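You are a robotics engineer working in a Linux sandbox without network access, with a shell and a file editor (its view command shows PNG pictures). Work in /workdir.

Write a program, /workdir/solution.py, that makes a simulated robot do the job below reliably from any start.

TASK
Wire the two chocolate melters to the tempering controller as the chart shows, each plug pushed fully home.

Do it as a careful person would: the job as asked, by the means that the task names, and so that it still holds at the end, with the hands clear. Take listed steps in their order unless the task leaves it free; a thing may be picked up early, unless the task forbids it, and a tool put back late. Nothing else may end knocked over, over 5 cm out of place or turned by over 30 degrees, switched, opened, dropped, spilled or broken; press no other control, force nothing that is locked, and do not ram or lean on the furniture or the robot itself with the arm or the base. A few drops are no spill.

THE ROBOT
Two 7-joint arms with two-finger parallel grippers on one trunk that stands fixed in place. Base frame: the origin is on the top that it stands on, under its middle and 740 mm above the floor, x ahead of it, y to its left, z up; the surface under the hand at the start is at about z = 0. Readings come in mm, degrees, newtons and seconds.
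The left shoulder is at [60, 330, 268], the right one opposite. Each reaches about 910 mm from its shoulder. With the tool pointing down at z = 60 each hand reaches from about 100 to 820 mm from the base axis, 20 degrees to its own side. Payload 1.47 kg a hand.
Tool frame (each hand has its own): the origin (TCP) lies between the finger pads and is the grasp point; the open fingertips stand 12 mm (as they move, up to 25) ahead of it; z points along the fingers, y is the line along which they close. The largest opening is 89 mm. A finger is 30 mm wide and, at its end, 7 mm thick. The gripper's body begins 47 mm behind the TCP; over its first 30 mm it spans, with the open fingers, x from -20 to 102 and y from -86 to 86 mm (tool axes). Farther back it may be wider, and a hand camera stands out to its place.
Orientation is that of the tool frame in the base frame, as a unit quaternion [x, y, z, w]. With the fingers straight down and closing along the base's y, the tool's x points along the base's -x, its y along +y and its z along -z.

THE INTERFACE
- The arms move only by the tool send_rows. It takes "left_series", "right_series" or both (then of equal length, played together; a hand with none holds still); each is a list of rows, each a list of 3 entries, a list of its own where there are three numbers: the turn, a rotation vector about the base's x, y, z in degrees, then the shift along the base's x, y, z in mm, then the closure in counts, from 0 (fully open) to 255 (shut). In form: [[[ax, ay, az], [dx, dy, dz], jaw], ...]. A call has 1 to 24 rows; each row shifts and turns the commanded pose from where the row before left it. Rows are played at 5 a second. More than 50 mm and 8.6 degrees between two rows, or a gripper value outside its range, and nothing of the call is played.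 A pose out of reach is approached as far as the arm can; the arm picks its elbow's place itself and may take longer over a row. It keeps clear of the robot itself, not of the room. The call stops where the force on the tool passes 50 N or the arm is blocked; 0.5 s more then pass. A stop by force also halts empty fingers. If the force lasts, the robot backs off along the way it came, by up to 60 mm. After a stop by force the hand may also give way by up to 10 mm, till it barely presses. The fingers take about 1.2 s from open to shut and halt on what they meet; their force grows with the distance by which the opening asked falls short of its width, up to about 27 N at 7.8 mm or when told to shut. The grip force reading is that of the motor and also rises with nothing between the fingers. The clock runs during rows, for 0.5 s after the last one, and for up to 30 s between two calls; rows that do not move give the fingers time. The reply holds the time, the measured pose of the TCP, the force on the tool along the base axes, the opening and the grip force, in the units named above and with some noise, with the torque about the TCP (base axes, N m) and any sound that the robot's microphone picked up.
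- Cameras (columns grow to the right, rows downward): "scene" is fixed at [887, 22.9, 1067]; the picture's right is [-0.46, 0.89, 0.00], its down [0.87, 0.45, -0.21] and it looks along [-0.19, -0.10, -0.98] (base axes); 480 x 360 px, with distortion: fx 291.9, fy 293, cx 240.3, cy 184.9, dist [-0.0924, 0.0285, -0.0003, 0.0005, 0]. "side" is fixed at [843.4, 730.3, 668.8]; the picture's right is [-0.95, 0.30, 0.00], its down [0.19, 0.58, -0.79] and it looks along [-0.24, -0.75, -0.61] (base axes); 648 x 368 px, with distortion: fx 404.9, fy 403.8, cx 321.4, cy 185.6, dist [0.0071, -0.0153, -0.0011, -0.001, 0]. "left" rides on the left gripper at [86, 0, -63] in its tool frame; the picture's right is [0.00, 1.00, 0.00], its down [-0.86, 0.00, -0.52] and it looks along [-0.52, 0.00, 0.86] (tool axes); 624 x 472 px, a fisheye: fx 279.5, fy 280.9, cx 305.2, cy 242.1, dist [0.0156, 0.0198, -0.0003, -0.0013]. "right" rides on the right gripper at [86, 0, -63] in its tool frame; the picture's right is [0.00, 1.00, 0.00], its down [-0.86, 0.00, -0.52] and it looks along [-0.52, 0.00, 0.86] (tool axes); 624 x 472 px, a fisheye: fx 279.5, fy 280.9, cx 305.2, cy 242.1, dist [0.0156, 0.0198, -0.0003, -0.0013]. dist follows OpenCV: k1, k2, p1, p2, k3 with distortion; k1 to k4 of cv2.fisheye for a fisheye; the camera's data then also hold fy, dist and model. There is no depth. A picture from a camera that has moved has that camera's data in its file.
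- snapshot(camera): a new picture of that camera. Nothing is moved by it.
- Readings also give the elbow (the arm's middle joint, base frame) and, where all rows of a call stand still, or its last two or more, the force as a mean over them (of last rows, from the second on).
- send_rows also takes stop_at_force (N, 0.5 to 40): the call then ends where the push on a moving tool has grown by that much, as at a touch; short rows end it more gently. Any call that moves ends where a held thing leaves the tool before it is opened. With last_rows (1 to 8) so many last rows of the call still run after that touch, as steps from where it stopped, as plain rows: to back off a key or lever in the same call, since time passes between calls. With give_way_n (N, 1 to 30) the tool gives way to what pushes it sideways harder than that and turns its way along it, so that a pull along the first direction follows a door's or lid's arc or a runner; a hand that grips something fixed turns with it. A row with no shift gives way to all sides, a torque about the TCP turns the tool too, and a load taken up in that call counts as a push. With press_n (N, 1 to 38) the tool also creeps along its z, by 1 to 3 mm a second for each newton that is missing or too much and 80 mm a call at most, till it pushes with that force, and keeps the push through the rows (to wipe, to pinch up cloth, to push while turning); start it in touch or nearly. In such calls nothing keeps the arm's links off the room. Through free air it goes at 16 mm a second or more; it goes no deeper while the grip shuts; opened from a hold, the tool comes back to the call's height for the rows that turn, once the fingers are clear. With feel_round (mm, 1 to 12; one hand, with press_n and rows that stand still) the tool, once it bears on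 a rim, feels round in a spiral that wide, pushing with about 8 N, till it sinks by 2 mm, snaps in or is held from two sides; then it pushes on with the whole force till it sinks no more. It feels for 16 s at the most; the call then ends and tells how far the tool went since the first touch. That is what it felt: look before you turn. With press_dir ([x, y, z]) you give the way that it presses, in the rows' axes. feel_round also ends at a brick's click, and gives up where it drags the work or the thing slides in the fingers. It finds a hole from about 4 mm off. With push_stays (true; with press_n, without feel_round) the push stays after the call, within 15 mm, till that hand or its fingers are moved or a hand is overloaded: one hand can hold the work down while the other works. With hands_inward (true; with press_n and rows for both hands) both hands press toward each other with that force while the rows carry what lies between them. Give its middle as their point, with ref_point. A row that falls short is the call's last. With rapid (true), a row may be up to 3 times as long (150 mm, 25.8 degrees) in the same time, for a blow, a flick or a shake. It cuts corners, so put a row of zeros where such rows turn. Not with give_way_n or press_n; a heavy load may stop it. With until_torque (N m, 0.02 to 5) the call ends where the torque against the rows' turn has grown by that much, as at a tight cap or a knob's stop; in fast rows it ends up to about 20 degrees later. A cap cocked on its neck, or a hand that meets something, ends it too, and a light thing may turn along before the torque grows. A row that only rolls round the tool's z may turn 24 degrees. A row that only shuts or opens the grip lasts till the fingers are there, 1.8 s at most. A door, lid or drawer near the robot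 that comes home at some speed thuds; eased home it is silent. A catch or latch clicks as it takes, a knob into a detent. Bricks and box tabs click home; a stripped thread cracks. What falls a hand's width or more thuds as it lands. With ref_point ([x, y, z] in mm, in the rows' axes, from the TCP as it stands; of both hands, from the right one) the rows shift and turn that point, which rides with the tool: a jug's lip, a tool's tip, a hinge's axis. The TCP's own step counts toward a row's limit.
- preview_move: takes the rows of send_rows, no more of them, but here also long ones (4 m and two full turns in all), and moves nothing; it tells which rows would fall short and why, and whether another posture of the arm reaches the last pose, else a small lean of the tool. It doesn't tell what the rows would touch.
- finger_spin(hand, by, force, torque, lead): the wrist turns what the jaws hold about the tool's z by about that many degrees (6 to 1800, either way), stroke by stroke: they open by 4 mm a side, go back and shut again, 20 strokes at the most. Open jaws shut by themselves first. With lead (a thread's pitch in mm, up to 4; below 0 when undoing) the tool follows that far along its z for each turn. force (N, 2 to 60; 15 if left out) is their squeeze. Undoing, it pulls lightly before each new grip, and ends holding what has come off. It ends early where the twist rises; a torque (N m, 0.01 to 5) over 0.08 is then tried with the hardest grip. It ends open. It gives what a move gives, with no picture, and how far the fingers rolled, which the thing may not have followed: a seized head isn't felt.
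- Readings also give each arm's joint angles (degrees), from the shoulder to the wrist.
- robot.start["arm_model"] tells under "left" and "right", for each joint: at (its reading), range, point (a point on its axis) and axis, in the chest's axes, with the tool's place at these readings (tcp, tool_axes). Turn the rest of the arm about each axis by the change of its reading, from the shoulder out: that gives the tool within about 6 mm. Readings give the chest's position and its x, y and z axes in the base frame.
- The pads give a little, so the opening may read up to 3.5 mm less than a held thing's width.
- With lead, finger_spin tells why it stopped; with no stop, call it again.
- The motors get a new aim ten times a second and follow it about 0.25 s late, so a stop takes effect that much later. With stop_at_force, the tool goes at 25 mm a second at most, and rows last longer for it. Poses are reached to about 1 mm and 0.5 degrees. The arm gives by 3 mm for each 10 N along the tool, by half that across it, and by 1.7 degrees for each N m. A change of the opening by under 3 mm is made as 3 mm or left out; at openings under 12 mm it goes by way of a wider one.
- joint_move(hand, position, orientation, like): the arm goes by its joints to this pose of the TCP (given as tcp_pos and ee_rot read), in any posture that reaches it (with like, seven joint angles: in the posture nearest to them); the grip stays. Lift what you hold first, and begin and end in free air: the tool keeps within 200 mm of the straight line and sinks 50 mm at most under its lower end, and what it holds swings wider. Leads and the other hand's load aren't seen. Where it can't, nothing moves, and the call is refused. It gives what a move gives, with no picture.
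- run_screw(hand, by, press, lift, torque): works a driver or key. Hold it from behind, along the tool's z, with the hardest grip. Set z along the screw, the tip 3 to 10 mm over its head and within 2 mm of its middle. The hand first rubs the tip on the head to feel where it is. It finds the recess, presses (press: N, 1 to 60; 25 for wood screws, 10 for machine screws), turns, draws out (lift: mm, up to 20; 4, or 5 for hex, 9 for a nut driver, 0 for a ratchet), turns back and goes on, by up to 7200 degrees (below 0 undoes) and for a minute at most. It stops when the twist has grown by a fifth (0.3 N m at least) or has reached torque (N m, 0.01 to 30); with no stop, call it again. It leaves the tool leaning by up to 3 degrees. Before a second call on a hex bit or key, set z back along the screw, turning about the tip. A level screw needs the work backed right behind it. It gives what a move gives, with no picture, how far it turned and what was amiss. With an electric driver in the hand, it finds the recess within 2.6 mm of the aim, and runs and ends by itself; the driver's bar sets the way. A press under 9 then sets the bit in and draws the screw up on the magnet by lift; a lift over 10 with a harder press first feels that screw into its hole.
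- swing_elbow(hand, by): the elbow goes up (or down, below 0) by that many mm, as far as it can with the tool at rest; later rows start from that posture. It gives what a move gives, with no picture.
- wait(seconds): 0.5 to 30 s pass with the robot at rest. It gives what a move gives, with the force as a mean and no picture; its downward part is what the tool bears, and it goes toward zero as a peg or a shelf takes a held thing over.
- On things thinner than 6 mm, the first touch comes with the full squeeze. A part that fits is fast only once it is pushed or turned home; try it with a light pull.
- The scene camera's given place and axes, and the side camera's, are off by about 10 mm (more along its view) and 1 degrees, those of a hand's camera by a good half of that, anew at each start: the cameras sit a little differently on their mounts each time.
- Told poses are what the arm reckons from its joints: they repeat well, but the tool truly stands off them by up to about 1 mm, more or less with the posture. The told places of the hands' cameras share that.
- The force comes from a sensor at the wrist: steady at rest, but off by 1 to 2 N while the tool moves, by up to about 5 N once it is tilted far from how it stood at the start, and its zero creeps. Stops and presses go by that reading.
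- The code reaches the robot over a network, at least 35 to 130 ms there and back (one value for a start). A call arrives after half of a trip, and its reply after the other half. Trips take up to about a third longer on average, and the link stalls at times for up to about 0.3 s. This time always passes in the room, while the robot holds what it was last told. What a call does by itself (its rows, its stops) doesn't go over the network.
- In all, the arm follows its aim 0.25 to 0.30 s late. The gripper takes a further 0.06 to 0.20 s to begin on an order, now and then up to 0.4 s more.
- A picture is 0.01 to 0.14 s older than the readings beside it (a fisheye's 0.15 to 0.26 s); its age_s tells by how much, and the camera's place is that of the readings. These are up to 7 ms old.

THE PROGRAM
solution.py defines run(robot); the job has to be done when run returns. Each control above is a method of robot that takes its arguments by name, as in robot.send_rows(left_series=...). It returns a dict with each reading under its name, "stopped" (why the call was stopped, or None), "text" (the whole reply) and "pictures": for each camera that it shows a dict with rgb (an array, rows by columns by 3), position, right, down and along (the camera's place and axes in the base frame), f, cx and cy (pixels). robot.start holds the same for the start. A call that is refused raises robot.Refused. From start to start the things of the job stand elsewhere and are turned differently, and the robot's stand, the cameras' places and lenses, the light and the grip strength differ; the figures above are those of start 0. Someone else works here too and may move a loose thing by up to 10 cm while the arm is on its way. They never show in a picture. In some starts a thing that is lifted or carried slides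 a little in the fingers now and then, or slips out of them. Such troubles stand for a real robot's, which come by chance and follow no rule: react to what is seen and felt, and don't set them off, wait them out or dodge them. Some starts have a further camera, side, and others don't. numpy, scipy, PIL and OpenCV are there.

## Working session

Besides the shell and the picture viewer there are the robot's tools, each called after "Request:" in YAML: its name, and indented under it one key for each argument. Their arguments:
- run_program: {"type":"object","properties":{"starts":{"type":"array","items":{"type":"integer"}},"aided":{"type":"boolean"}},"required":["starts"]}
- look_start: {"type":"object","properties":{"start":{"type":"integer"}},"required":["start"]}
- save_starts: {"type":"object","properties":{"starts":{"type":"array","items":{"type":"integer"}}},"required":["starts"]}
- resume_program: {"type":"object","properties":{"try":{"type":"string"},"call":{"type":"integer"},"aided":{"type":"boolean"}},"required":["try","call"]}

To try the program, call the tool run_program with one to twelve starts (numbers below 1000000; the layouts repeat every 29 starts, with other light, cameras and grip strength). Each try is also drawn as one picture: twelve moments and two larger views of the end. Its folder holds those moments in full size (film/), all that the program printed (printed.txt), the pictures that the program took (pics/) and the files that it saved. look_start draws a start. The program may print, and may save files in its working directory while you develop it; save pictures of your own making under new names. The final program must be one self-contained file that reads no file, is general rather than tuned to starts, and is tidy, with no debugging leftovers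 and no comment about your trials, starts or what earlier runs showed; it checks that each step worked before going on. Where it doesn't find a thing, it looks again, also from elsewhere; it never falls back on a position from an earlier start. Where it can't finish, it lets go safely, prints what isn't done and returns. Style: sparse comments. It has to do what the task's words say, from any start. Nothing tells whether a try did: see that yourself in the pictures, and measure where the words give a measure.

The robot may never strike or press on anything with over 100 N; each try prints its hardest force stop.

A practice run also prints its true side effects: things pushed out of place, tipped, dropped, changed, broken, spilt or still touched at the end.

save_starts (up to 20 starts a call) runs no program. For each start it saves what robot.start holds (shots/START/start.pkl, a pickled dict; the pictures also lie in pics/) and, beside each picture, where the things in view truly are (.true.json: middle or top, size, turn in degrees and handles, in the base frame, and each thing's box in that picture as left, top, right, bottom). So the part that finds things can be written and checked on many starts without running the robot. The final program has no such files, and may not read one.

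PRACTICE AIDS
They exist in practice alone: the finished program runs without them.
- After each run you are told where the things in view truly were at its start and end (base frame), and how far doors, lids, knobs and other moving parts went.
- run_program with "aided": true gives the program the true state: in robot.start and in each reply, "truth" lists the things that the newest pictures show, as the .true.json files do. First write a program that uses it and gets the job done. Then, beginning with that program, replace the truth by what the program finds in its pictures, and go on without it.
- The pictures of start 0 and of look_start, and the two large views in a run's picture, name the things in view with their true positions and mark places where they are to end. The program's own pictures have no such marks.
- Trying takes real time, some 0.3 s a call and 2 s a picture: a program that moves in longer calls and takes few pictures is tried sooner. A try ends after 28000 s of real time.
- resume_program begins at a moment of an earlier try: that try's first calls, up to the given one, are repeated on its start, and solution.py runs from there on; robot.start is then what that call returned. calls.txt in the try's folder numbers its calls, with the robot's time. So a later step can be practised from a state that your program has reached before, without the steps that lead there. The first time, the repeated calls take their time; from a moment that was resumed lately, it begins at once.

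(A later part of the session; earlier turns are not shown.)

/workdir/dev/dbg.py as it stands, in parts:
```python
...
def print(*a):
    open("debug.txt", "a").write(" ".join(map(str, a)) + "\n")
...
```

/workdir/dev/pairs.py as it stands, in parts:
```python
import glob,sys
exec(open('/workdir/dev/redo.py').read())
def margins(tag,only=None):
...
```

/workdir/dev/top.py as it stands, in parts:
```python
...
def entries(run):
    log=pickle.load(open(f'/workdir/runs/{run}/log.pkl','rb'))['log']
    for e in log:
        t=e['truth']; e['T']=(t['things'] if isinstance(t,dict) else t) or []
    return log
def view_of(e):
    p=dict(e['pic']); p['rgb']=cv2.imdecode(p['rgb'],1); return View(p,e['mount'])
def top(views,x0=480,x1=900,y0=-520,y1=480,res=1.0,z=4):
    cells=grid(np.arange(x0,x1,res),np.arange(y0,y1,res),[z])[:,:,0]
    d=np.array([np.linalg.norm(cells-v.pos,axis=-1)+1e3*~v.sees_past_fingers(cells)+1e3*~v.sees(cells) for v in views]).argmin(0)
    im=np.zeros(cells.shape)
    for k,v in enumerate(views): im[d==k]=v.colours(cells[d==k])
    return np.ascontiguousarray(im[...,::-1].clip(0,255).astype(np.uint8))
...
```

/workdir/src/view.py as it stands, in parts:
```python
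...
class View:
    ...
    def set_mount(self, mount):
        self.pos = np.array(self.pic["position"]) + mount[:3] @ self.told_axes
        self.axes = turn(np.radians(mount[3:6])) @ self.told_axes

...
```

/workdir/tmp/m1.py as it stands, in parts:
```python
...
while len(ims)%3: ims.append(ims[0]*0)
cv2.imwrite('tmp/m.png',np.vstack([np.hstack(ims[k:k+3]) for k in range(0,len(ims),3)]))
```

Request:
run_program:
  starts: [7006,7013,5022,1019,1027,1032]
  aided: true

```text
start 7006: the program ran to its end; ended at 1342 s after 683 calls; force stops 0; side effects: none; picture: runs/028_start7006/film.png
truly, at the start (base frame, mm): red heater lead middle [769.0, -43.0, 4.0]; red plug middle [681.0, -148.0, 8.0], turned 109.0 degrees; red plug middle [637.0, -6.0, 8.0], turned 107.0 degrees; yellow probe lead middle [816.0, 280.0, 3.0]; yellow plug middle [751.0, 156.0, 6.0], turned 120.0 degrees; yellow plug middle [677.0, 287.0, 6.0], turned 120.0 degrees; red heater lead middle [730.0, -181.0, 3.0]; red plug middle [609.0, -249.0, 8.0], turned 86.0 degrees; red plug middle [622.0, -99.0, 8.0], turned 87.0 degrees; yellow probe lead middle [766.0, 140.0, 2.0]; yellow plug middle [657.0, 53.0, 6.0], turned 96.0 degrees; yellow plug middle [642.0, 202.0, 6.0], turned 96.0 degrees; wiring chart middle [289.0, 32.0, 190.0], turned 94.0 degrees; cream melter middle [505.0, 270.0, 65.0], turned 81.0 degrees; tempering controller middle [481.0, 32.0, 52.0], turned 94.0 degrees
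truly, at the end (base frame, mm): red heater lead middle [683.0, 83.0, 20.0]; red plug middle [563.0, 9.0, 44.0], turned 92.0 degrees; red plug middle [589.0, 192.0, 45.0], turned 80.0 degrees; yellow probe lead middle [678.0, 140.0, 20.0]; yellow plug middle [556.0, 112.0, 45.0], turned 93.0 degrees; yellow plug middle [594.0, 244.0, 45.0], turned 81.0 degrees; red heater lead middle [680.0, -109.0, 21.0]; red plug middle [570.0, -185.0, 45.0], turned 94.0 degrees; red plug middle [565.0, -43.0, 45.0], turned 93.0 degrees; yellow probe lead middle [671.0, -22.0, 22.0]; yellow plug middle [564.0, -134.0, 45.0], turned 94.0 degrees; yellow plug middle [558.0, 60.0, 45.0], turned 93.0 degrees; cream melter middle [505.0, 270.0, 65.0], turned 81.0 degrees; brown melter middle [477.0, -204.0, 65.0], turned 94.0 degrees; tempering controller middle [477.0, 31.0, 52.0], turned 93.0 degrees
END home 8 tries 15 failed 4 real 3145

start 7013: the program ran to its end; ended at 1384 s after 697 calls; force stops 0; side effects: none; picture: runs/028_start7013/film.png
truly, at the start (base frame, mm): red heater lead middle [747.0, -161.0, 3.0]; red plug middle [621.0, -215.0, 8.0], turned 80.0 degrees; red plug middle [647.0, -67.0, 8.0], turned 80.0 degrees; yellow probe lead middle [723.0, 313.0, 2.0]; yellow plug middle [619.0, 220.0, 6.0], turned 99.0 degrees; yellow plug middle [595.0, 368.0, 6.0], turned 99.0 degrees; red heater lead middle [683.0, -348.0, 3.0]; red plug middle [558.0, -405.0, 8.0], turned 81.0 degrees; red plug middle [581.0, -257.0, 8.0], turned 81.0 degrees; yellow probe lead middle [716.0, 42.0, 2.0]; yellow plug middle [583.0, 0.0, 6.0], turned 75.0 degrees; yellow plug middle [622.0, 145.0, 6.0], turned 75.0 degrees; cream melter middle [435.0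, 218.0, 65.0], turned 81.0 degrees; wiring chart middle [235.0, -125.0, 190.0], turned 88.0 degrees; brown melter middle [425.0, -262.0, 65.0], turned 86.0 degrees; tempering controller middle [449.0, -27.0, 52.0], turned 85.0 degrees
truly, at the end (base frame, mm): red heater lead middle [621.0, 12.0, 20.0]; red plug middle [527.0, -63.0, 45.0], turned 83.0 degrees; red plug middle [514.0, 137.0, 45.0], turned 79.0 degrees; yellow probe lead middle [642.0, 104.0, 20.0]; yellow plug middle [536.0, 41.0, 45.0], turned 84.0 degrees; yellow plug middle [521.0, 188.0, 45.0], turned 79.0 degrees; red heater lead middle [633.0, -183.0, 22.0]; red plug middle [517.0, -249.0, 44.0], turned 89.0 degrees; red plug middle [522.0, -114.0, 44.0], turned 83.0 degrees; yellow probe lead middle [627.0, -89.0, 20.0]; yellow plug middle [516.0, -197.0, 45.0], turned 89.0 degrees; yellow plug middle [531.0, -11.0, 45.0], turned 84.0 degrees; cream melter middle [432.0, 217.0, 65.0], turned 80.0 degrees; brown melter middle [422.0, -259.0, 65.0], turned 89.0 degrees
END home 8 tries 11 failed 0 real 2899

start 5022: the program ran to its end; ended at 1832 s after 928 calls; force stops 1, the hardest at 50 N; side effects: none; picture: runs/028_start5022/film.png
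truly, at the start (base frame, mm): red heater lead middle [725.0, -99.0, 3.0]; red plug middle [665.0, -223.0, 8.0], turned 121.0 degrees; red plug middle [587.0, -94.0, 8.0], turned 121.0 degrees; yellow probe lead middle [721.0, 233.0, 3.0]; yellow plug middle [578.0, 231.0, 6.0], turned 70.0 degrees; yellow plug middle [660.0, 354.0, 6.0], turned 57.0 degrees; red heater lead middle [651.0, -412.0, 3.0]; red plug middle [514.0, -422.0, 8.0], turned 61.0 degrees; red plug middle [587.0, -291.0, 8.0], turned 61.0 degrees; yellow probe lead middle [710.0, 90.0, 3.0]; yellow plug middle [607.0, -14.0, 6.0], turned 102.0 degrees; yellow plug middle [588.0, 136.0, 6.0], turned 109.0 degrees; wiring chart middle [231.0, 14.0, 190.0], turned 93.0 degrees; cream melter middle [437.0, 207.0, 65.0], turned 95.0 degrees; brown melter middle [431.0, -280.0, 65.0], turned 99.0 degrees; tempering controller middle [449.0, -37.0, 52.0], turned 95.0 degrees
truly, at the end (base frame, mm): red heater lead middle [632.0, 26.0, 19.0]; red plug middle [534.0, -58.0, 45.0], turned 92.0 degrees; red plug middle [535.0, 149.0, 45.0], turned 96.0 degrees; yellow probe lead middle [612.0, 74.0, 25.0]; yellow plug middle [524.0, 46.0, 45.0], turned 99.0 degrees; yellow plug middle [529.0, 200.0, 45.0], turned 94.0 degrees; red heater lead middle [642.0, -175.0, 21.0]; red plug middle [522.0, -253.0, 45.0], turned 99.0 degrees; red plug middle [538.0, -109.0, 45.0], turned 94.0 degrees; yellow probe lead middle [622.0, -73.0, 20.0]; yellow plug middle [512.0, -202.0, 45.0], turned 100.0 degrees; yellow plug middle [529.0, -6.0, 45.0], turned 95.0 degrees; brown melter middle [431.0, -280.0, 65.0], turned 99.0 degrees; cream melter middle [437.0, 206.0, 65.0], turned 94.0 degrees
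END home 8 tries 17 failed 4 real 4027

start 1019: the program ran to its end; ended at 1726 s after 936 calls; force stops 0; side effects: none; picture: runs/028_start1019/film.png
truly, at the start (base frame, mm): red heater lead middle [699.0, -61.0, 4.0]; red plug middle [561.0, -84.0, 8.0], turned 69.0 degrees; red plug middle [625.0, 52.0, 7.0], turned 66.0 degrees; yellow probe lead middle [692.0, 215.0, 3.0]; yellow plug middle [553.0, 194.0, 6.0], turned 66.0 degrees; yellow plug middle [615.0, 331.0, 6.0], turned 65.0 degrees; red heater lead middle [744.0, -170.0, 4.0]; red plug middle [675.0, -290.0, 8.0], turned 118.0 degrees; red plug middle [609.0, -156.0, 8.0], turned 120.0 degrees; yellow probe lead middle [736.0, 228.0, 2.0]; yellow plug middle [645.0, 121.0, 6.0], turned 105.0 degrees; yellow plug middle [604.0, 266.0, 6.0], turned 105.0 degrees; wiring chart middle [238.0, 118.0, 190.0], turned 90.0 degrees; brown melter middle [431.0, -174.0, 65.0], turned 96.0 degrees; cream melter middle [420.0, 310.0, 65.0], turned 90.0 degrees; tempering controller middle [430.0, 75.0, 52.0], turned 90.0 degrees
truly, at the end (base frame, mm): red heater lead middle [620.0, 139.0, 22.0]; red plug middle [512.0, 46.0, 45.0], turned 90.0 degrees; red plug middle [511.0, 243.0, 45.0], turned 88.0 degrees; yellow probe lead middle [619.0, 200.0, 20.0]; yellow plug middle [511.0, 150.0, 45.0], turned 89.0 degrees; yellow plug middle [510.0, 295.0, 45.0], turned 89.0 degrees; red heater lead middle [639.0, -38.0, 17.0]; red plug middle [521.0, -151.0, 44.0], turned 96.0 degrees; red plug middle [550.0, 34.0, 36.0], turned 114.0 degrees; yellow probe lead middle [615.0, 25.0, 23.0]; yellow plug middle [512.0, -99.0, 45.0], turned 97.0 degrees; yellow plug middle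 [510.0, 98.0, 45.0], turned 89.0 degrees; brown melter middle [428.0, -174.0, 65.0], turned 97.0 degrees; cream melter middle [418.0, 309.0, 65.0], turned 89.0 degrees
END home 7 tries 29 failed 19 real 3721

start 1027: the program ran to its end; ended at 1243 s after 657 calls; force stops 0; side effects: none; picture: runs/028_start1027/film.png
truly, at the start (base frame, mm): red heater lead middle [703.0, -93.0, 3.0]; red plug middle [648.0, -216.0, 8.0], turned 122.0 degrees; red plug middle [562.0, -94.0, 8.0], turned 119.0 degrees; yellow probe lead middle [831.0, 181.0, -3.0]; yellow plug middle [724.0, 93.0, 6.0], turned 98.0 degrees; yellow plug middle [706.0, 239.0, 6.0], turned 97.0 degrees; red heater lead middle [765.0, -198.0, 4.0]; red plug middle [672.0, -299.0, 8.0], turned 105.0 degrees; red plug middle [634.0, -154.0, 7.0], turned 103.0 degrees; yellow probe lead middle [734.0, 45.0, 2.0]; yellow plug middle [596.0, 8.0, 6.0], turned 80.0 degrees; yellow plug middle [645.0, 149.0, 6.0], turned 71.0 degrees; brown melter middle [432.0, -266.0, 65.0], turned 95.0 degrees; wiring chart middle [242.0, -63.0, 190.0], turned 90.0 degrees; cream melter middle [457.0, 209.0, 65.0], turned 82.0 degrees; tempering controller middle [413.0, -29.0, 52.0], turned 93.0 degrees
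truly, at the end (base frame, mm): red heater lead middle [613.0, -7.0, 30.0]; red plug middle [539.0, 129.0, 44.0], turned 80.0 degrees; red plug middle [498.0, -50.0, 44.0], turned -89.0 degrees; yellow probe lead middle [631.0, 105.0, 25.0]; yellow plug middle [489.0, 54.0, 45.0], turned 93.0 degrees; yellow plug middle [545.0, 182.0, 45.0], turned 81.0 degrees; red heater lead middle [622.0, -154.0, 20.0]; red plug middle [524.0, -248.0, 44.0], turned 95.0 degrees; red plug middle [501.0, -101.0, 45.0], turned 95.0 degrees; yellow probe lead middle [610.0, -65.0, 32.0]; yellow plug middle [518.0, -196.0, 45.0], turned 95.0 degrees; yellow plug middle [492.0, 2.0, 45.0], turned 94.0 degrees; cream melter middle [456.0, 208.0, 65.0], turned 81.0 degrees; brown melter middle [430.0, -267.0, 65.0], turned 94.0 degrees
END home 8 tries 11 failed 3 real 2768

start 1032: the program ran to its end; ended at 1187 s after 607 calls; force stops 0; side effects: none; picture: runs/028_start1032/film.png
truly, at the start (base frame, mm): red heater lead middle [769.0, -43.0, 4.0]; red plug middle [681.0, -148.0, 8.0], turned 109.0 degrees; red plug middle [637.0, -6.0, 8.0], turned 107.0 degrees; yellow probe lead middle [816.0, 279.0, 3.0]; yellow plug middle [751.0, 156.0, 6.0], turned 120.0 degrees; yellow plug middle [677.0, 287.0, 6.0], turned 120.0 degrees; red heater lead middle [730.0, -182.0, 3.0]; red plug middle [609.0, -249.0, 8.0], turned 86.0 degrees; red plug middle [622.0, -99.0, 8.0], turned 87.0 degrees; yellow probe lead middle [766.0, 139.0, 2.0]; yellow plug middle [657.0, 53.0, 6.0], turned 96.0 degrees; yellow plug middle [642.0, 202.0, 6.0], turned 96.0 degrees; wiring chart middle [289.0, 32.0, 190.0], turned 94.0 degrees; cream melter middle [506.0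, 270.0, 65.0], turned 81.0 degrees; tempering controller middle [481.0, 32.0, 52.0], turned 94.0 degrees; brown melter middle [478.0, -203.0, 65.0], turned 94.0 degrees
truly, at the end (base frame, mm): red heater lead middle [686.0, 89.0, 20.0]; red plug middle [564.0, 7.0, 45.0], turned 92.0 degrees; red plug middle [587.0, 190.0, 44.0], turned 79.0 degrees; yellow probe lead middle [678.0, 135.0, 23.0]; yellow plug middle [558.0, 111.0, 45.0], turned 92.0 degrees; yellow plug middle [593.0, 242.0, 45.0], turned 80.0 degrees; red heater lead middle [681.0, -108.0, 20.0]; red plug middle [570.0, -185.0, 45.0], turned 94.0 degrees; red plug middle [566.0, -44.0, 44.0], turned 92.0 degrees; yellow probe lead middle [673.0, -25.0, 23.0]; yellow plug middle [564.0, -134.0, 45.0], turned 94.0 degrees; yellow plug middle [560.0, 59.0, 45.0], turned 92.0 degrees; cream melter middle [504.0, 269.0, 65.0], turned 81.0 degrees; brown melter middle [477.0, -204.0, 65.0], turned 94.0 degrees; tempering controller middle [479.0, 30.0, 52.0], turned 92.0 degrees
END home 8 tries 13 failed 4 real 2668
```

```bash
cd /workdir; python3 dev/verify.py runs/028_*; grep -c "from above" runs/028_*/debug.txt; grep -A1 -h "from above" runs/028_*/debug.txt | cut -c1-160 | head -60
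```

```text
1019 WRONG WIRING c1(-0.0,0,0)-w0(-0.4,-0,0) c3(-0.9,0,0)-w1(-0.3,-0,0) d0(0.6,-1,-1)-!!c1(38.2,-11,-9) d1(0.0,0,0)-c2(-0.9,0,0) 8
1027 w0(-0.2,-1,-1)-c1(-0.2,-1,-1) c3(0.1,-1,0)-w1(-0.5,0,0) d0(0.6,0,-1)-c0(-0.7,-0,0) d1(0.2,1,0)-c2(-0.5,-1,0) 8
1032 c1(-0.4,0,0)-w0(-0.2,-1,-1) c3(-0.7,0,0)-w1(-0.4,-1,0) d0(-0.4,0,0)-c0(-0.1,1,-1) d1(-0.8,-0,0)-c2(-0.5,0,0) 8
5022 c1(-0.1,0,0)-w0(-0.7,0,0) c3(-0.8,0,0)-w1(-1.1,-0,0) d0(-0.4,0,0)-c0(0.3,1,0) d1(-0.3,0,0)-c2(0.5,0,0) 8
7006 c1(0.2,-0,-1)-w0(0.7,0,0) c3(0.6,-1,0)-w1(-0.5,0,0) d0(-0.4,0,0)-c0(-0.5,-1,0) d1(-0.8,-0,0)-c2(-0.1,-1,0) 8
7013 c1(-0.3,-0,0)-w0(0.1,-1,0) c3(-0.2,0,0)-w1(0.2,-1,0) d0(0.3,-0,-1)-c0(0.1,0,-1) d1(0.4,-0,0)-c2(0.3,-0,0) 8
runs/028_start1019/debug.txt:25
runs/028_start1027/debug.txt:9
runs/028_start1032/debug.txt:0
runs/028_start5022/debug.txt:16
runs/028_start7006/debug.txt:0
runs/028_start7013/debug.txt:4
  from above ('controller', 2) []
   way right 2 0 55 [-12.   0.   9. 100.  -0.  80.  -3.]
--
  from above ('controller', 2) []
   way right 2 0 53 [-29.   0.  26. 100.  -0.  80.  -3.]
--
  from above ('controller', 2) []
   way right 2 0 55 [-18.   0.  15. 100.  -0.  80.  -3.]
--
  from above ('controller', 2) []
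   way right 2 0 53 [-29.   0.  26. 100.  -0.  80.  -3.]
--
  from above ('controller', 2) []
   way right 2 0 55 [-22.   0.  19. 100.  -0.  80.  -3.]
--
  from above ('controller', 1) []
   way left 2 0 0 [  8.   7. -30.  93.   4.  81. -23.]
--
  from above ('controller', 1) []
   way left 2 0 0 [  6.   7. -28.  93.   3.  81. -22.]
--
  from above ('controller', 1) []
   way left 2 0 0 [ 10.   7. -32.  93.   4.  81. -23.]
--
  from above ('controller', 1) []
   way left 2 0 0 [  7.   7. -30.  93.   4.  81. -22.]
--
  from above ('controller', 1) []
   way left 2 0 0 [  5.   7. -27.  93.   3.  81. -22.]
--
  from above ('controller', 1) []
   way left 2 0 0 [ 10.   7. -32.  93.   4.  81. -23.]
--
  from above ('controller', 1) []
   way left 2 0 0 [  8.   7. -30.  93.   4.  81. -23.]
--
  from above ('controller', 1) []
   way left 2 0 0 [  6.   7. -28.  93.   3.  81. -22.]
--
  from above ('controller', 1) []
   way left 2 0 0 [ 10.   7. -32.  93.   4.  81. -23.]
--
  from above ('controller', 1) []
   way left 2 0 0 [  8.   7. -30.  93.   4.  81. -23.]
--
  from above ('controller', 1) []
   way left 2 0 0 [  6.   7. -27.  93.   3.  81. -22.]
--
  from above ('controller', 1) []
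   way left 2 0 0 [ 10.   7. -32.  93.   4.  81. -23.]
--
  from above ('controller', 1) []
   way left 2 0 0 [  8.   7. -30.  93.   4.  81. -23.]
--
  from above ('controller', 1) []
   way left 2 0 0 [  6.   7. -28.  93.   3.  81. -22.]
--
  from above ('controller', 1) []
   way left 2 0 0 [ 10.   7. -32.  93.   4.  81. -23.]
--
```

```bash
cd /workdir; grep -v "^   way" runs/028_start1019/debug.txt | cut -c1-200 | grep -n "" | sed -n '1,400p' | grep -v "sorted\|hover\|hold \|touch\|felt" | tail -150
```

```text
93:    d0 [ 661. -297.   28.] | c0 [ 596. -163.   30.] | w0 [612.  58. -24.] | c1 [547. -79. -21.]
94:== ('white melter', 0) 778.70
96:  grip right 23 3 0.0 18 gap 42 meets 0 [611.  57. -24.] socket cpu 193
98:  slide [-15. -15.] 18.20 0.54 2
102:  pushed True 8.91 24.31 -4.33 [24.3 -3.7  1.7] [-8.1  0.5 34.3]
103:  box moved white melter [420.3 310.   -0.1] [418.5 309.1  -1. ]
105:survey call 451 views 2 home 5 entered 5 real 1908 cpu 196
106:    d0 [ 668. -294.   65.] | c0 [583. -79.  64.] | c1 [ 541. -101.   41.] BADerr [ 0. -0.  0.  6.]
107:== ('controller', 1) 878.90
109:  grip right 110.0 3 0 0.0 gap 78 meets 20 [ 541. -103.   45.] DRAG [  0. 100.   0.] cpu 203
110:  dragging 5.60 [616.2 -22.9  28.1]
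111:  from above ('controller', 2) []
112:    now [np.float64(0.0)] [ 32.    2.2 222.8]
114:survey call 483 views 3 home 5 entered 5 real 2053 cpu 209
115:    d0 [ 672. -191.   68.] | c0 [574.  25.  54.] | c1 [537.  -0.  46.]
116:== ('controller', 1) 941.10
118:  grip right 14 18 -20 0.0 gap 76 meets 0 [537.  -1.  47.] [558. -12.  30.] cpu 215
120:  slide [ 0. 15.] 35.23 0.00 2
121:  from above ('controller', 2) []
122:    now [np.float64(-0.5)] [ 32.    3.3 222.8]
124:survey call 519 views 3 home 5 entered 5 real 2176 cpu 221
125:    d0 [ 672. -181.   65.] | c0 [588. -27.  61.] | c1 [541. -21.  23.]
126:== ('controller', 1) 1009.60
128:  grip right 23 3 0.0 0 gap 38 meets 1 [540. -22.  24.] socket cpu 226
130:  slide [-0. 15.] 12.65 0.00 2
134:  pushed True 12.41 23.21 -3.83 [23.2 -3.1  1.9] [-7.7 -0.7 34.6]
135:  box moved controller [429.6  74.7  -0.2] [427.2  73.4  -1.1]
136:  from above ('controller', 1) []
137:    now [np.float64(0.0)] [ 34.9  -4.4 218.8]
139:survey call 576 views 3 home 6 entered 6 real 2483 cpu 232
140:    d0 [ 672. -181.   64.] | c0 [519.  48.  24.] BADerr [ 19. -20.  30.   4.]
141:== ('controller', 0) 1116.20
143:controller, socket 1: the red plug is not where it was
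144:  from above ('controller', 1) []
145:    now [np.float64(-0.5)] [ 34.9  -6.1 219.2]
147:survey call 592 views 3 home 6 entered 6 real 2530 cpu 240
148:    d0 [ 671. -181.   64.] | c0 [519.  48.  26.] BADerr [ 18. -21.  30.   2.]
149:== ('controller', 0) 1142.10
151:controller, socket 1: the red plug is not where it was
152:  from above ('controller', 1) []
153:    now [np.float64(0.0)] [ 35.1  -4.4 219. ]
155:survey call 608 views 3 home 6 entered 6 real 2582 cpu 249
156:    d0 [ 672. -181.   64.] | c0 [520.  49.  25.] BADerr [ 18. -21.  30.   3.]
157:== ('dark melter', 0) 1169.60
158:  grip right 23 3 0.0 0 gap 36 meets 0 [ 672. -181.   64.] socket cpu 252
160:  slide [0. 0.] 0.00 0.00 2
164:  pushed True 19.51 27.61 -3.98 [27.2  5.2 -0.3] [-10.2  -0.3  33.2]
165:  box moved dark melter [ 429.9 -174.5    6.4] [ 427.  -173.5    6.6]
166:  from above ('controller', 1) []
167:    now [np.float64(-0.5)] [ 35.5  -4.9 218.9]
169:survey call 664 views 3 home 7 entered 7 real 2827 cpu 259
170:    c0 [519.  49.  21.] BADerr [ 18. -20.  28.   3.]
171:== ('controller', 0) 1277.60
173:controller, socket 1: the red plug is not where it was
174:  from above ('controller', 1) []
175:    now [np.float64(0.0)] [ 34.4  -4.7 218.6]
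177:survey call 681 views 3 home 7 entered 7 real 2880 cpu 267
178:    c0 [519.  48.  23.] BADerr [ 18. -20.  28.   1.]
179:== ('controller', 0) 1305.20
181:controller, socket 1: the red plug is not where it was
182:  from above ('controller', 1) []
183:    now [np.float64(0.0)] [ 35.4  -4.7 219.4]
185:survey call 698 views 3 home 7 entered 7 real 2932 cpu 274
186:    c0 [519.  48.  22.] BADerr [ 17. -19.  28.   2.]
187:== ('controller', 0) 1333.80
189:controller, socket 1: the red plug is not where it was
190:  from above ('controller', 1) []
191:    now [np.float64(0.0)] [ 35.4  -4.7 218.6]
193:survey call 715 views 3 home 7 entered 7 real 2983 cpu 283
194:    c0 [519.  48.  23.] BADerr [ 17. -19.  28.   1.]
195:== ('controller', 0) 1362.20
197:controller, socket 1: the red plug is not where it was
198:  from above ('controller', 1) []
199:    now [np.float64(0.0)] [ 35.4  -6.  219.5]
201:survey call 732 views 3 home 7 entered 7 real 3030 cpu 291
202:    c0 [519.  48.  21.] BADerr [ 18. -19.  28.   3.]
203:== ('controller', 0) 1391.50
205:controller, socket 1: the red plug is not where it was
206:  from above ('controller', 1) []
207:    now [np.float64(0.0)] [ 34.4  -3.1 218.9]
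209:survey call 749 views 3 home 7 entered 7 real 3087 cpu 298
210:    c0 [519.  48.  22.] BADerr [ 18. -19.  28.   2.]
211:== ('controller', 0) 1419.80
213:controller, socket 1: the red plug is not where it was
214:  from above ('controller', 1) []
215:    now [np.float64(-0.5)] [ 34.4  -5.1 219.2]
217:survey call 766 views 3 home 7 entered 7 real 3146 cpu 307
218:    c0 [519.  48.  23.] BADerr [ 18. -19.  28.   1.]
219:== ('controller', 0) 1447.70
221:controller, socket 1: the red plug is not where it was
222:  from above ('controller', 1) []
223:    now [np.float64(0.0)] [ 35.2  -5.3 218.8]
225:survey call 783 views 3 home 7 entered 7 real 3205 cpu 315
226:    c0 [519.  49.  21.] BADerr [ 18. -20.  28.   3.]
227:== ('controller', 0) 1475.80
229:controller, socket 1: the red plug is not where it was
230:  from above ('controller', 1) []
231:    now [np.float64(-0.5)] [ 35.1  -4.8 219.1]
233:survey call 800 views 3 home 7 entered 7 real 3261 cpu 322
234:    c0 [519.  48.  21.] BADerr [ 18. -19.  28.   3.]
235:== ('controller', 0) 1503.40
237:controller, socket 1: the red plug is not where it was
238:  from above ('controller', 1) []
239:    now [np.float64(0.0)] [ 35.5  -4.6 218.3]
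241:survey call 817 views 3 home 7 entered 7 real 3318 cpu 329
242:    c0 [519.  48.  22.] BADerr [ 18. -20.  28.   2.]
243:== ('controller', 0) 1531.80
245:controller, socket 1: the red plug is not where it was
246:  from above ('controller', 1) []
247:    now [np.float64(0.0)] [ 36.   -5.4 218.8]
249:survey call 834 views 3 home 7 entered 7 real 3373 cpu 336
250:    c0 [519.  48.  21.] BADerr [ 18. -19.  28.   3.]
251:== ('controller', 0) 1558.80
253:controller, socket 1: the red plug is not where it was
254:  from above ('controller', 1) []
255:    now [np.float64(0.0)] [ 35.5  -5.2 219.2]
257:survey call 851 views 3 home 7 entered 7 real 3434 cpu 344
258:    c0 [519.  49.  20.] BADerr [ 18. -20.  28.   4.]
259:== ('controller', 0) 1587.70
261:controller, socket 1: the red plug is not where it was
262:  from above ('controller', 1) []
263:    now [np.float64(0.0)] [ 34.6  -5.  219.1]
265:survey call 868 views 3 home 7 entered 7 real 3490 cpu 352
266:    c0 [519.  48.  21.] BADerr [ 18. -20.  28.   3.]
267:== ('controller', 0) 1614.10
269:controller, socket 1: the red plug is not where it was
270:  from above ('controller', 1) []
271:    now [np.float64(-0.5)] [ 34.5  -4.4 218.5]
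273:survey call 885 views 3 home 7 entered 7 real 3550 cpu 360
274:    c0 [518.  48.  22.] BADerr [ 18. -20.  28.   2.]
275:== ('controller', 0) 1641.70
277:controller, socket 1: the red plug is not where it was
278:  from above ('controller', 1) []
279:    now [np.float64(-0.5)] [ 35.4  -4.4 219.3]
281:survey call 902 views 3 home 7 entered 7 real 3609 cpu 368
282:    c0 [519.  48.  22.] BADerr [ 17. -20.  28.   2.]
283:== ('controller', 0) 1670.30
285:controller, socket 1: the red plug is not where it was
286:  from above ('controller', 1) []
287:    now [np.float64(0.0)] [ 34.9  -4.9 218.8]
289:survey call 919 views 3 home 7 entered 7 real 3668 cpu 376
290:    c0 [519.  47.  25.] BADerr [ 18. -19.  28.  -1.]
291:== ('controller', 0) 1698.50
293:controller, socket 1: the red plug is not where it was
294:  from above ('controller', 1) []
295:    now [np.float64(0.0)] [ 35.1  -5.6 218. ]
297:survey call 936 views 3 home 7 entered 7 real 3721 cpu 385
298:    c0 [519.  48.  24.] BADerr [ 18. -20.  28.   0.]
299:Not done: no plug is home in socket 1 of the controller.
300:END home 7 tries 29 failed 19 calls 936 t 1725.7 real 3721
```

View /workdir/runs/028_start1019/film.png

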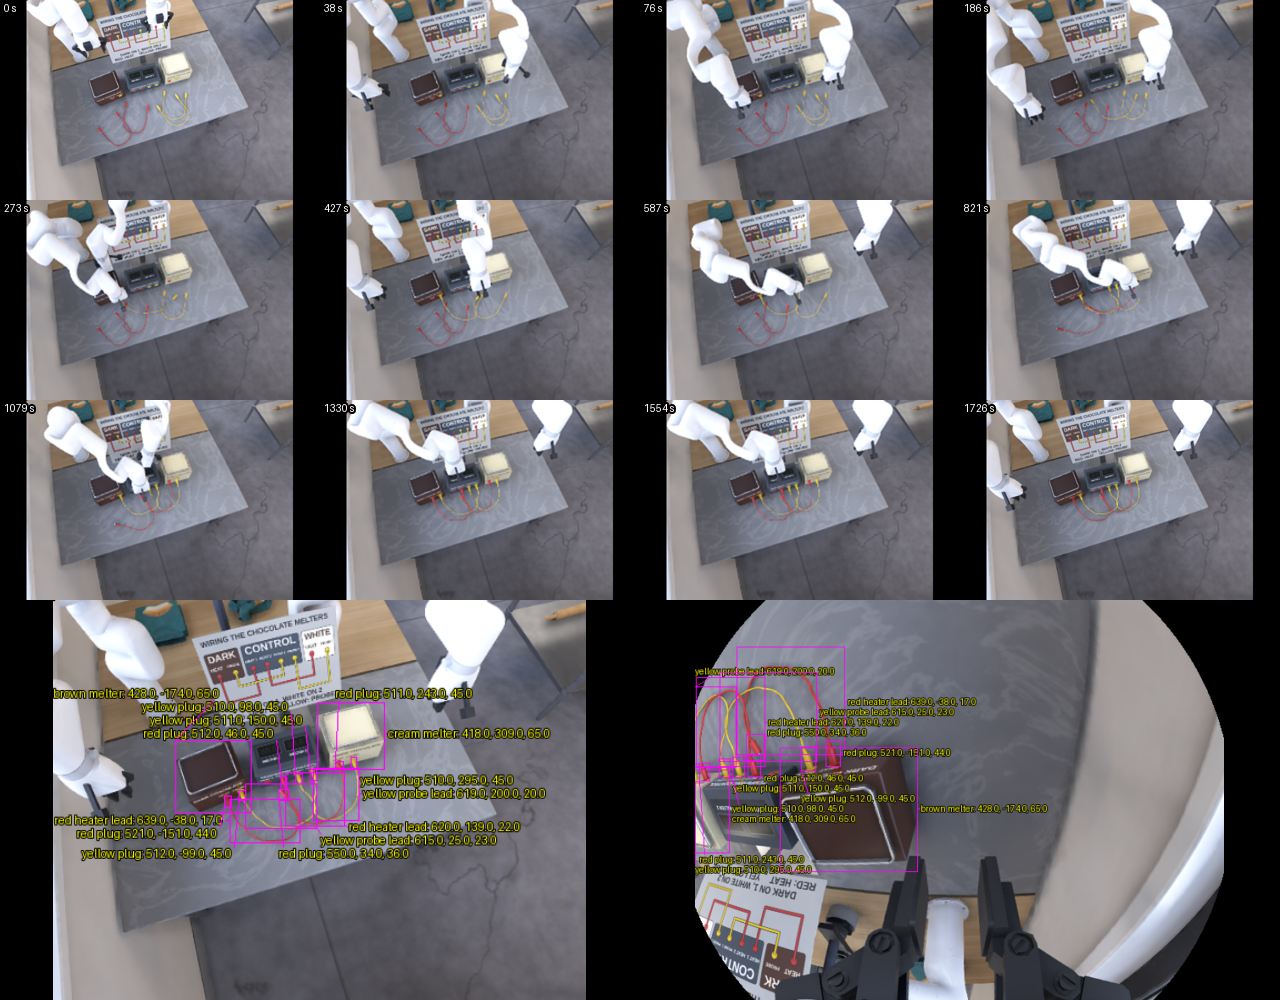

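```bash
cd /workdir; cat > tmp/v1019.py <<'E'
exec(open('/workdir/dev/redo.py').read())
log=entries('028_start1019')
E=[e for e in log if 505<e['call']<600]
for e in E: print(e['call'],e['side'],np.round(e['pic']['position']),[(t['centre'],t['yaw'],t['tilt']) for t in e['T'] if t['name']=='red plug'])
ims=[]
for e in E:
    v=view_of(e); im=top([v],x0=480,x1=760,y0=-200,y1=200,res=0.8,z=20); cv2.putText(im,'%d %s'%(e['call'],e['side']),(4,340),0,0.5,(0,255,0),1); ims.append(im)
while len(ims)%3: ims.append(ims[0]*0)
cv2.imwrite('tmp/m.png',np.vstack([np.hstack(ims[k:k+3]) for k in range(0,len(ims),3)]))
E
python3 tmp/v1019.py; grep -h "BADerr" runs/02[0-8]*/debug.txt | grep -o "BADerr \[[^]]*\]" | python3 -c "
import sys,numpy as np
a=np.array([[float(x) for x in l.split('[')[1].strip(']\n').split()] for l in sys.stdin]); print(len(a),np.histogram(a[:,2],[-99,-5,3,6,10,15,25,40,99])[0])"; grep -c "not where it was" runs/02[0-8]*/debug.txt runs/02[347]*/printed.txt | grep -v ":0"
```

```text
510 left [706. 315. 324.] [([554.0, -15.0, 8.0], 113.0, 90), ([511.0, 243.0, 45.0], 88.0, 91), ([679.0, -168.0, 8.0], 155.0, 90), ([596.0, -15.0, 8.0], 152.0, 89)]
513 right [ 706. -165.  322.] [([554.0, -15.0, 8.0], 113.0, 90), ([511.0, 243.0, 45.0], 88.0, 91), ([679.0, -168.0, 8.0], 155.0, 90), ([596.0, -15.0, 8.0], 152.0, 89)]
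517 left [557. 101. 268.] [([554.0, -15.0, 8.0], 113.0, 90), ([511.0, 243.0, 45.0], 88.0, 91), ([679.0, -168.0, 8.0], 155.0, 90), ([596.0, -15.0, 8.0], 152.0, 89)]
523 right [567. -12. 252.] [([554.0, -15.0, 8.0], 113.0, 90), ([511.0, 243.0, 45.0], 88.0, 91), ([679.0, -168.0, 8.0], 155.0, 90), ([596.0, -15.0, 8.0], 152.0, 89)]
529 right [647.  24. 165.] [([554.0, -15.0, 8.0], 113.0, 90), ([511.0, 243.0, 45.0], 88.0, 91), ([679.0, -168.0, 8.0], 155.0, 90), ([596.0, -15.0, 8.0], 152.0, 89)]
568 left [706. 316. 324.] [([512.0, 46.0, 45.0], 91.0, 90), ([511.0, 243.0, 45.0], 88.0, 91), ([679.0, -168.0, 8.0], 154.0, 90), ([551.0, 34.0, 38.0], 118.0, 93)]
571 right [ 706. -165.  322.] [([512.0, 46.0, 45.0], 91.0, 90), ([511.0, 243.0, 45.0], 88.0, 91), ([679.0, -168.0, 8.0], 154.0, 90), ([551.0, 34.0, 38.0], 118.0, 93)]
575 right [555.  44. 267.] [([512.0, 46.0, 45.0], 91.0, 90), ([511.0, 243.0, 45.0], 88.0, 91), ([679.0, -168.0, 8.0], 154.0, 90), ([551.0, 34.0, 38.0], 118.0, 93)]
581 right [544.  58. 253.] [([512.0, 46.0, 45.0], 91.0, 90), ([511.0, 243.0, 45.0], 88.0, 91), ([679.0, -168.0, 8.0], 154.0, 90), ([551.0, 34.0, 38.0], 118.0, 93)]
584 left [704. 313. 324.] [([512.0, 46.0, 45.0], 91.0, 90), ([511.0, 243.0, 45.0], 88.0, 91), ([679.0, -168.0, 8.0], 154.0, 90), ([551.0, 34.0, 38.0], 118.0, 93)]
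587 right [ 703. -168.  323.] [([512.0, 46.0, 45.0], 91.0, 90), ([511.0, 243.0, 45.0], 88.0, 91), ([679.0, -168.0, 8.0], 154.0, 90), ([551.0, 34.0, 38.0], 118.0, 93)]
591 right [555.  43. 267.] [([512.0, 46.0, 45.0], 91.0, 90), ([511.0, 243.0, 45.0], 88.0, 91), ([679.0, -168.0, 8.0], 154.0, 90), ([551.0, 34.0, 38.0], 118.0, 93)]
597 right [545.  59. 252.] [([512.0, 46.0, 45.0], 91.0, 90), ([511.0, 243.0, 45.0], 88.0, 91), ([679.0, -168.0, 8.0], 154.0, 90), ([551.0, 34.0, 38.0], 118.0, 93)]
73 [ 0 14 27 12  0  0 20  0]
runs/028_start1019/debug.txt:18
runs/027_start7013/printed.txt:5
```

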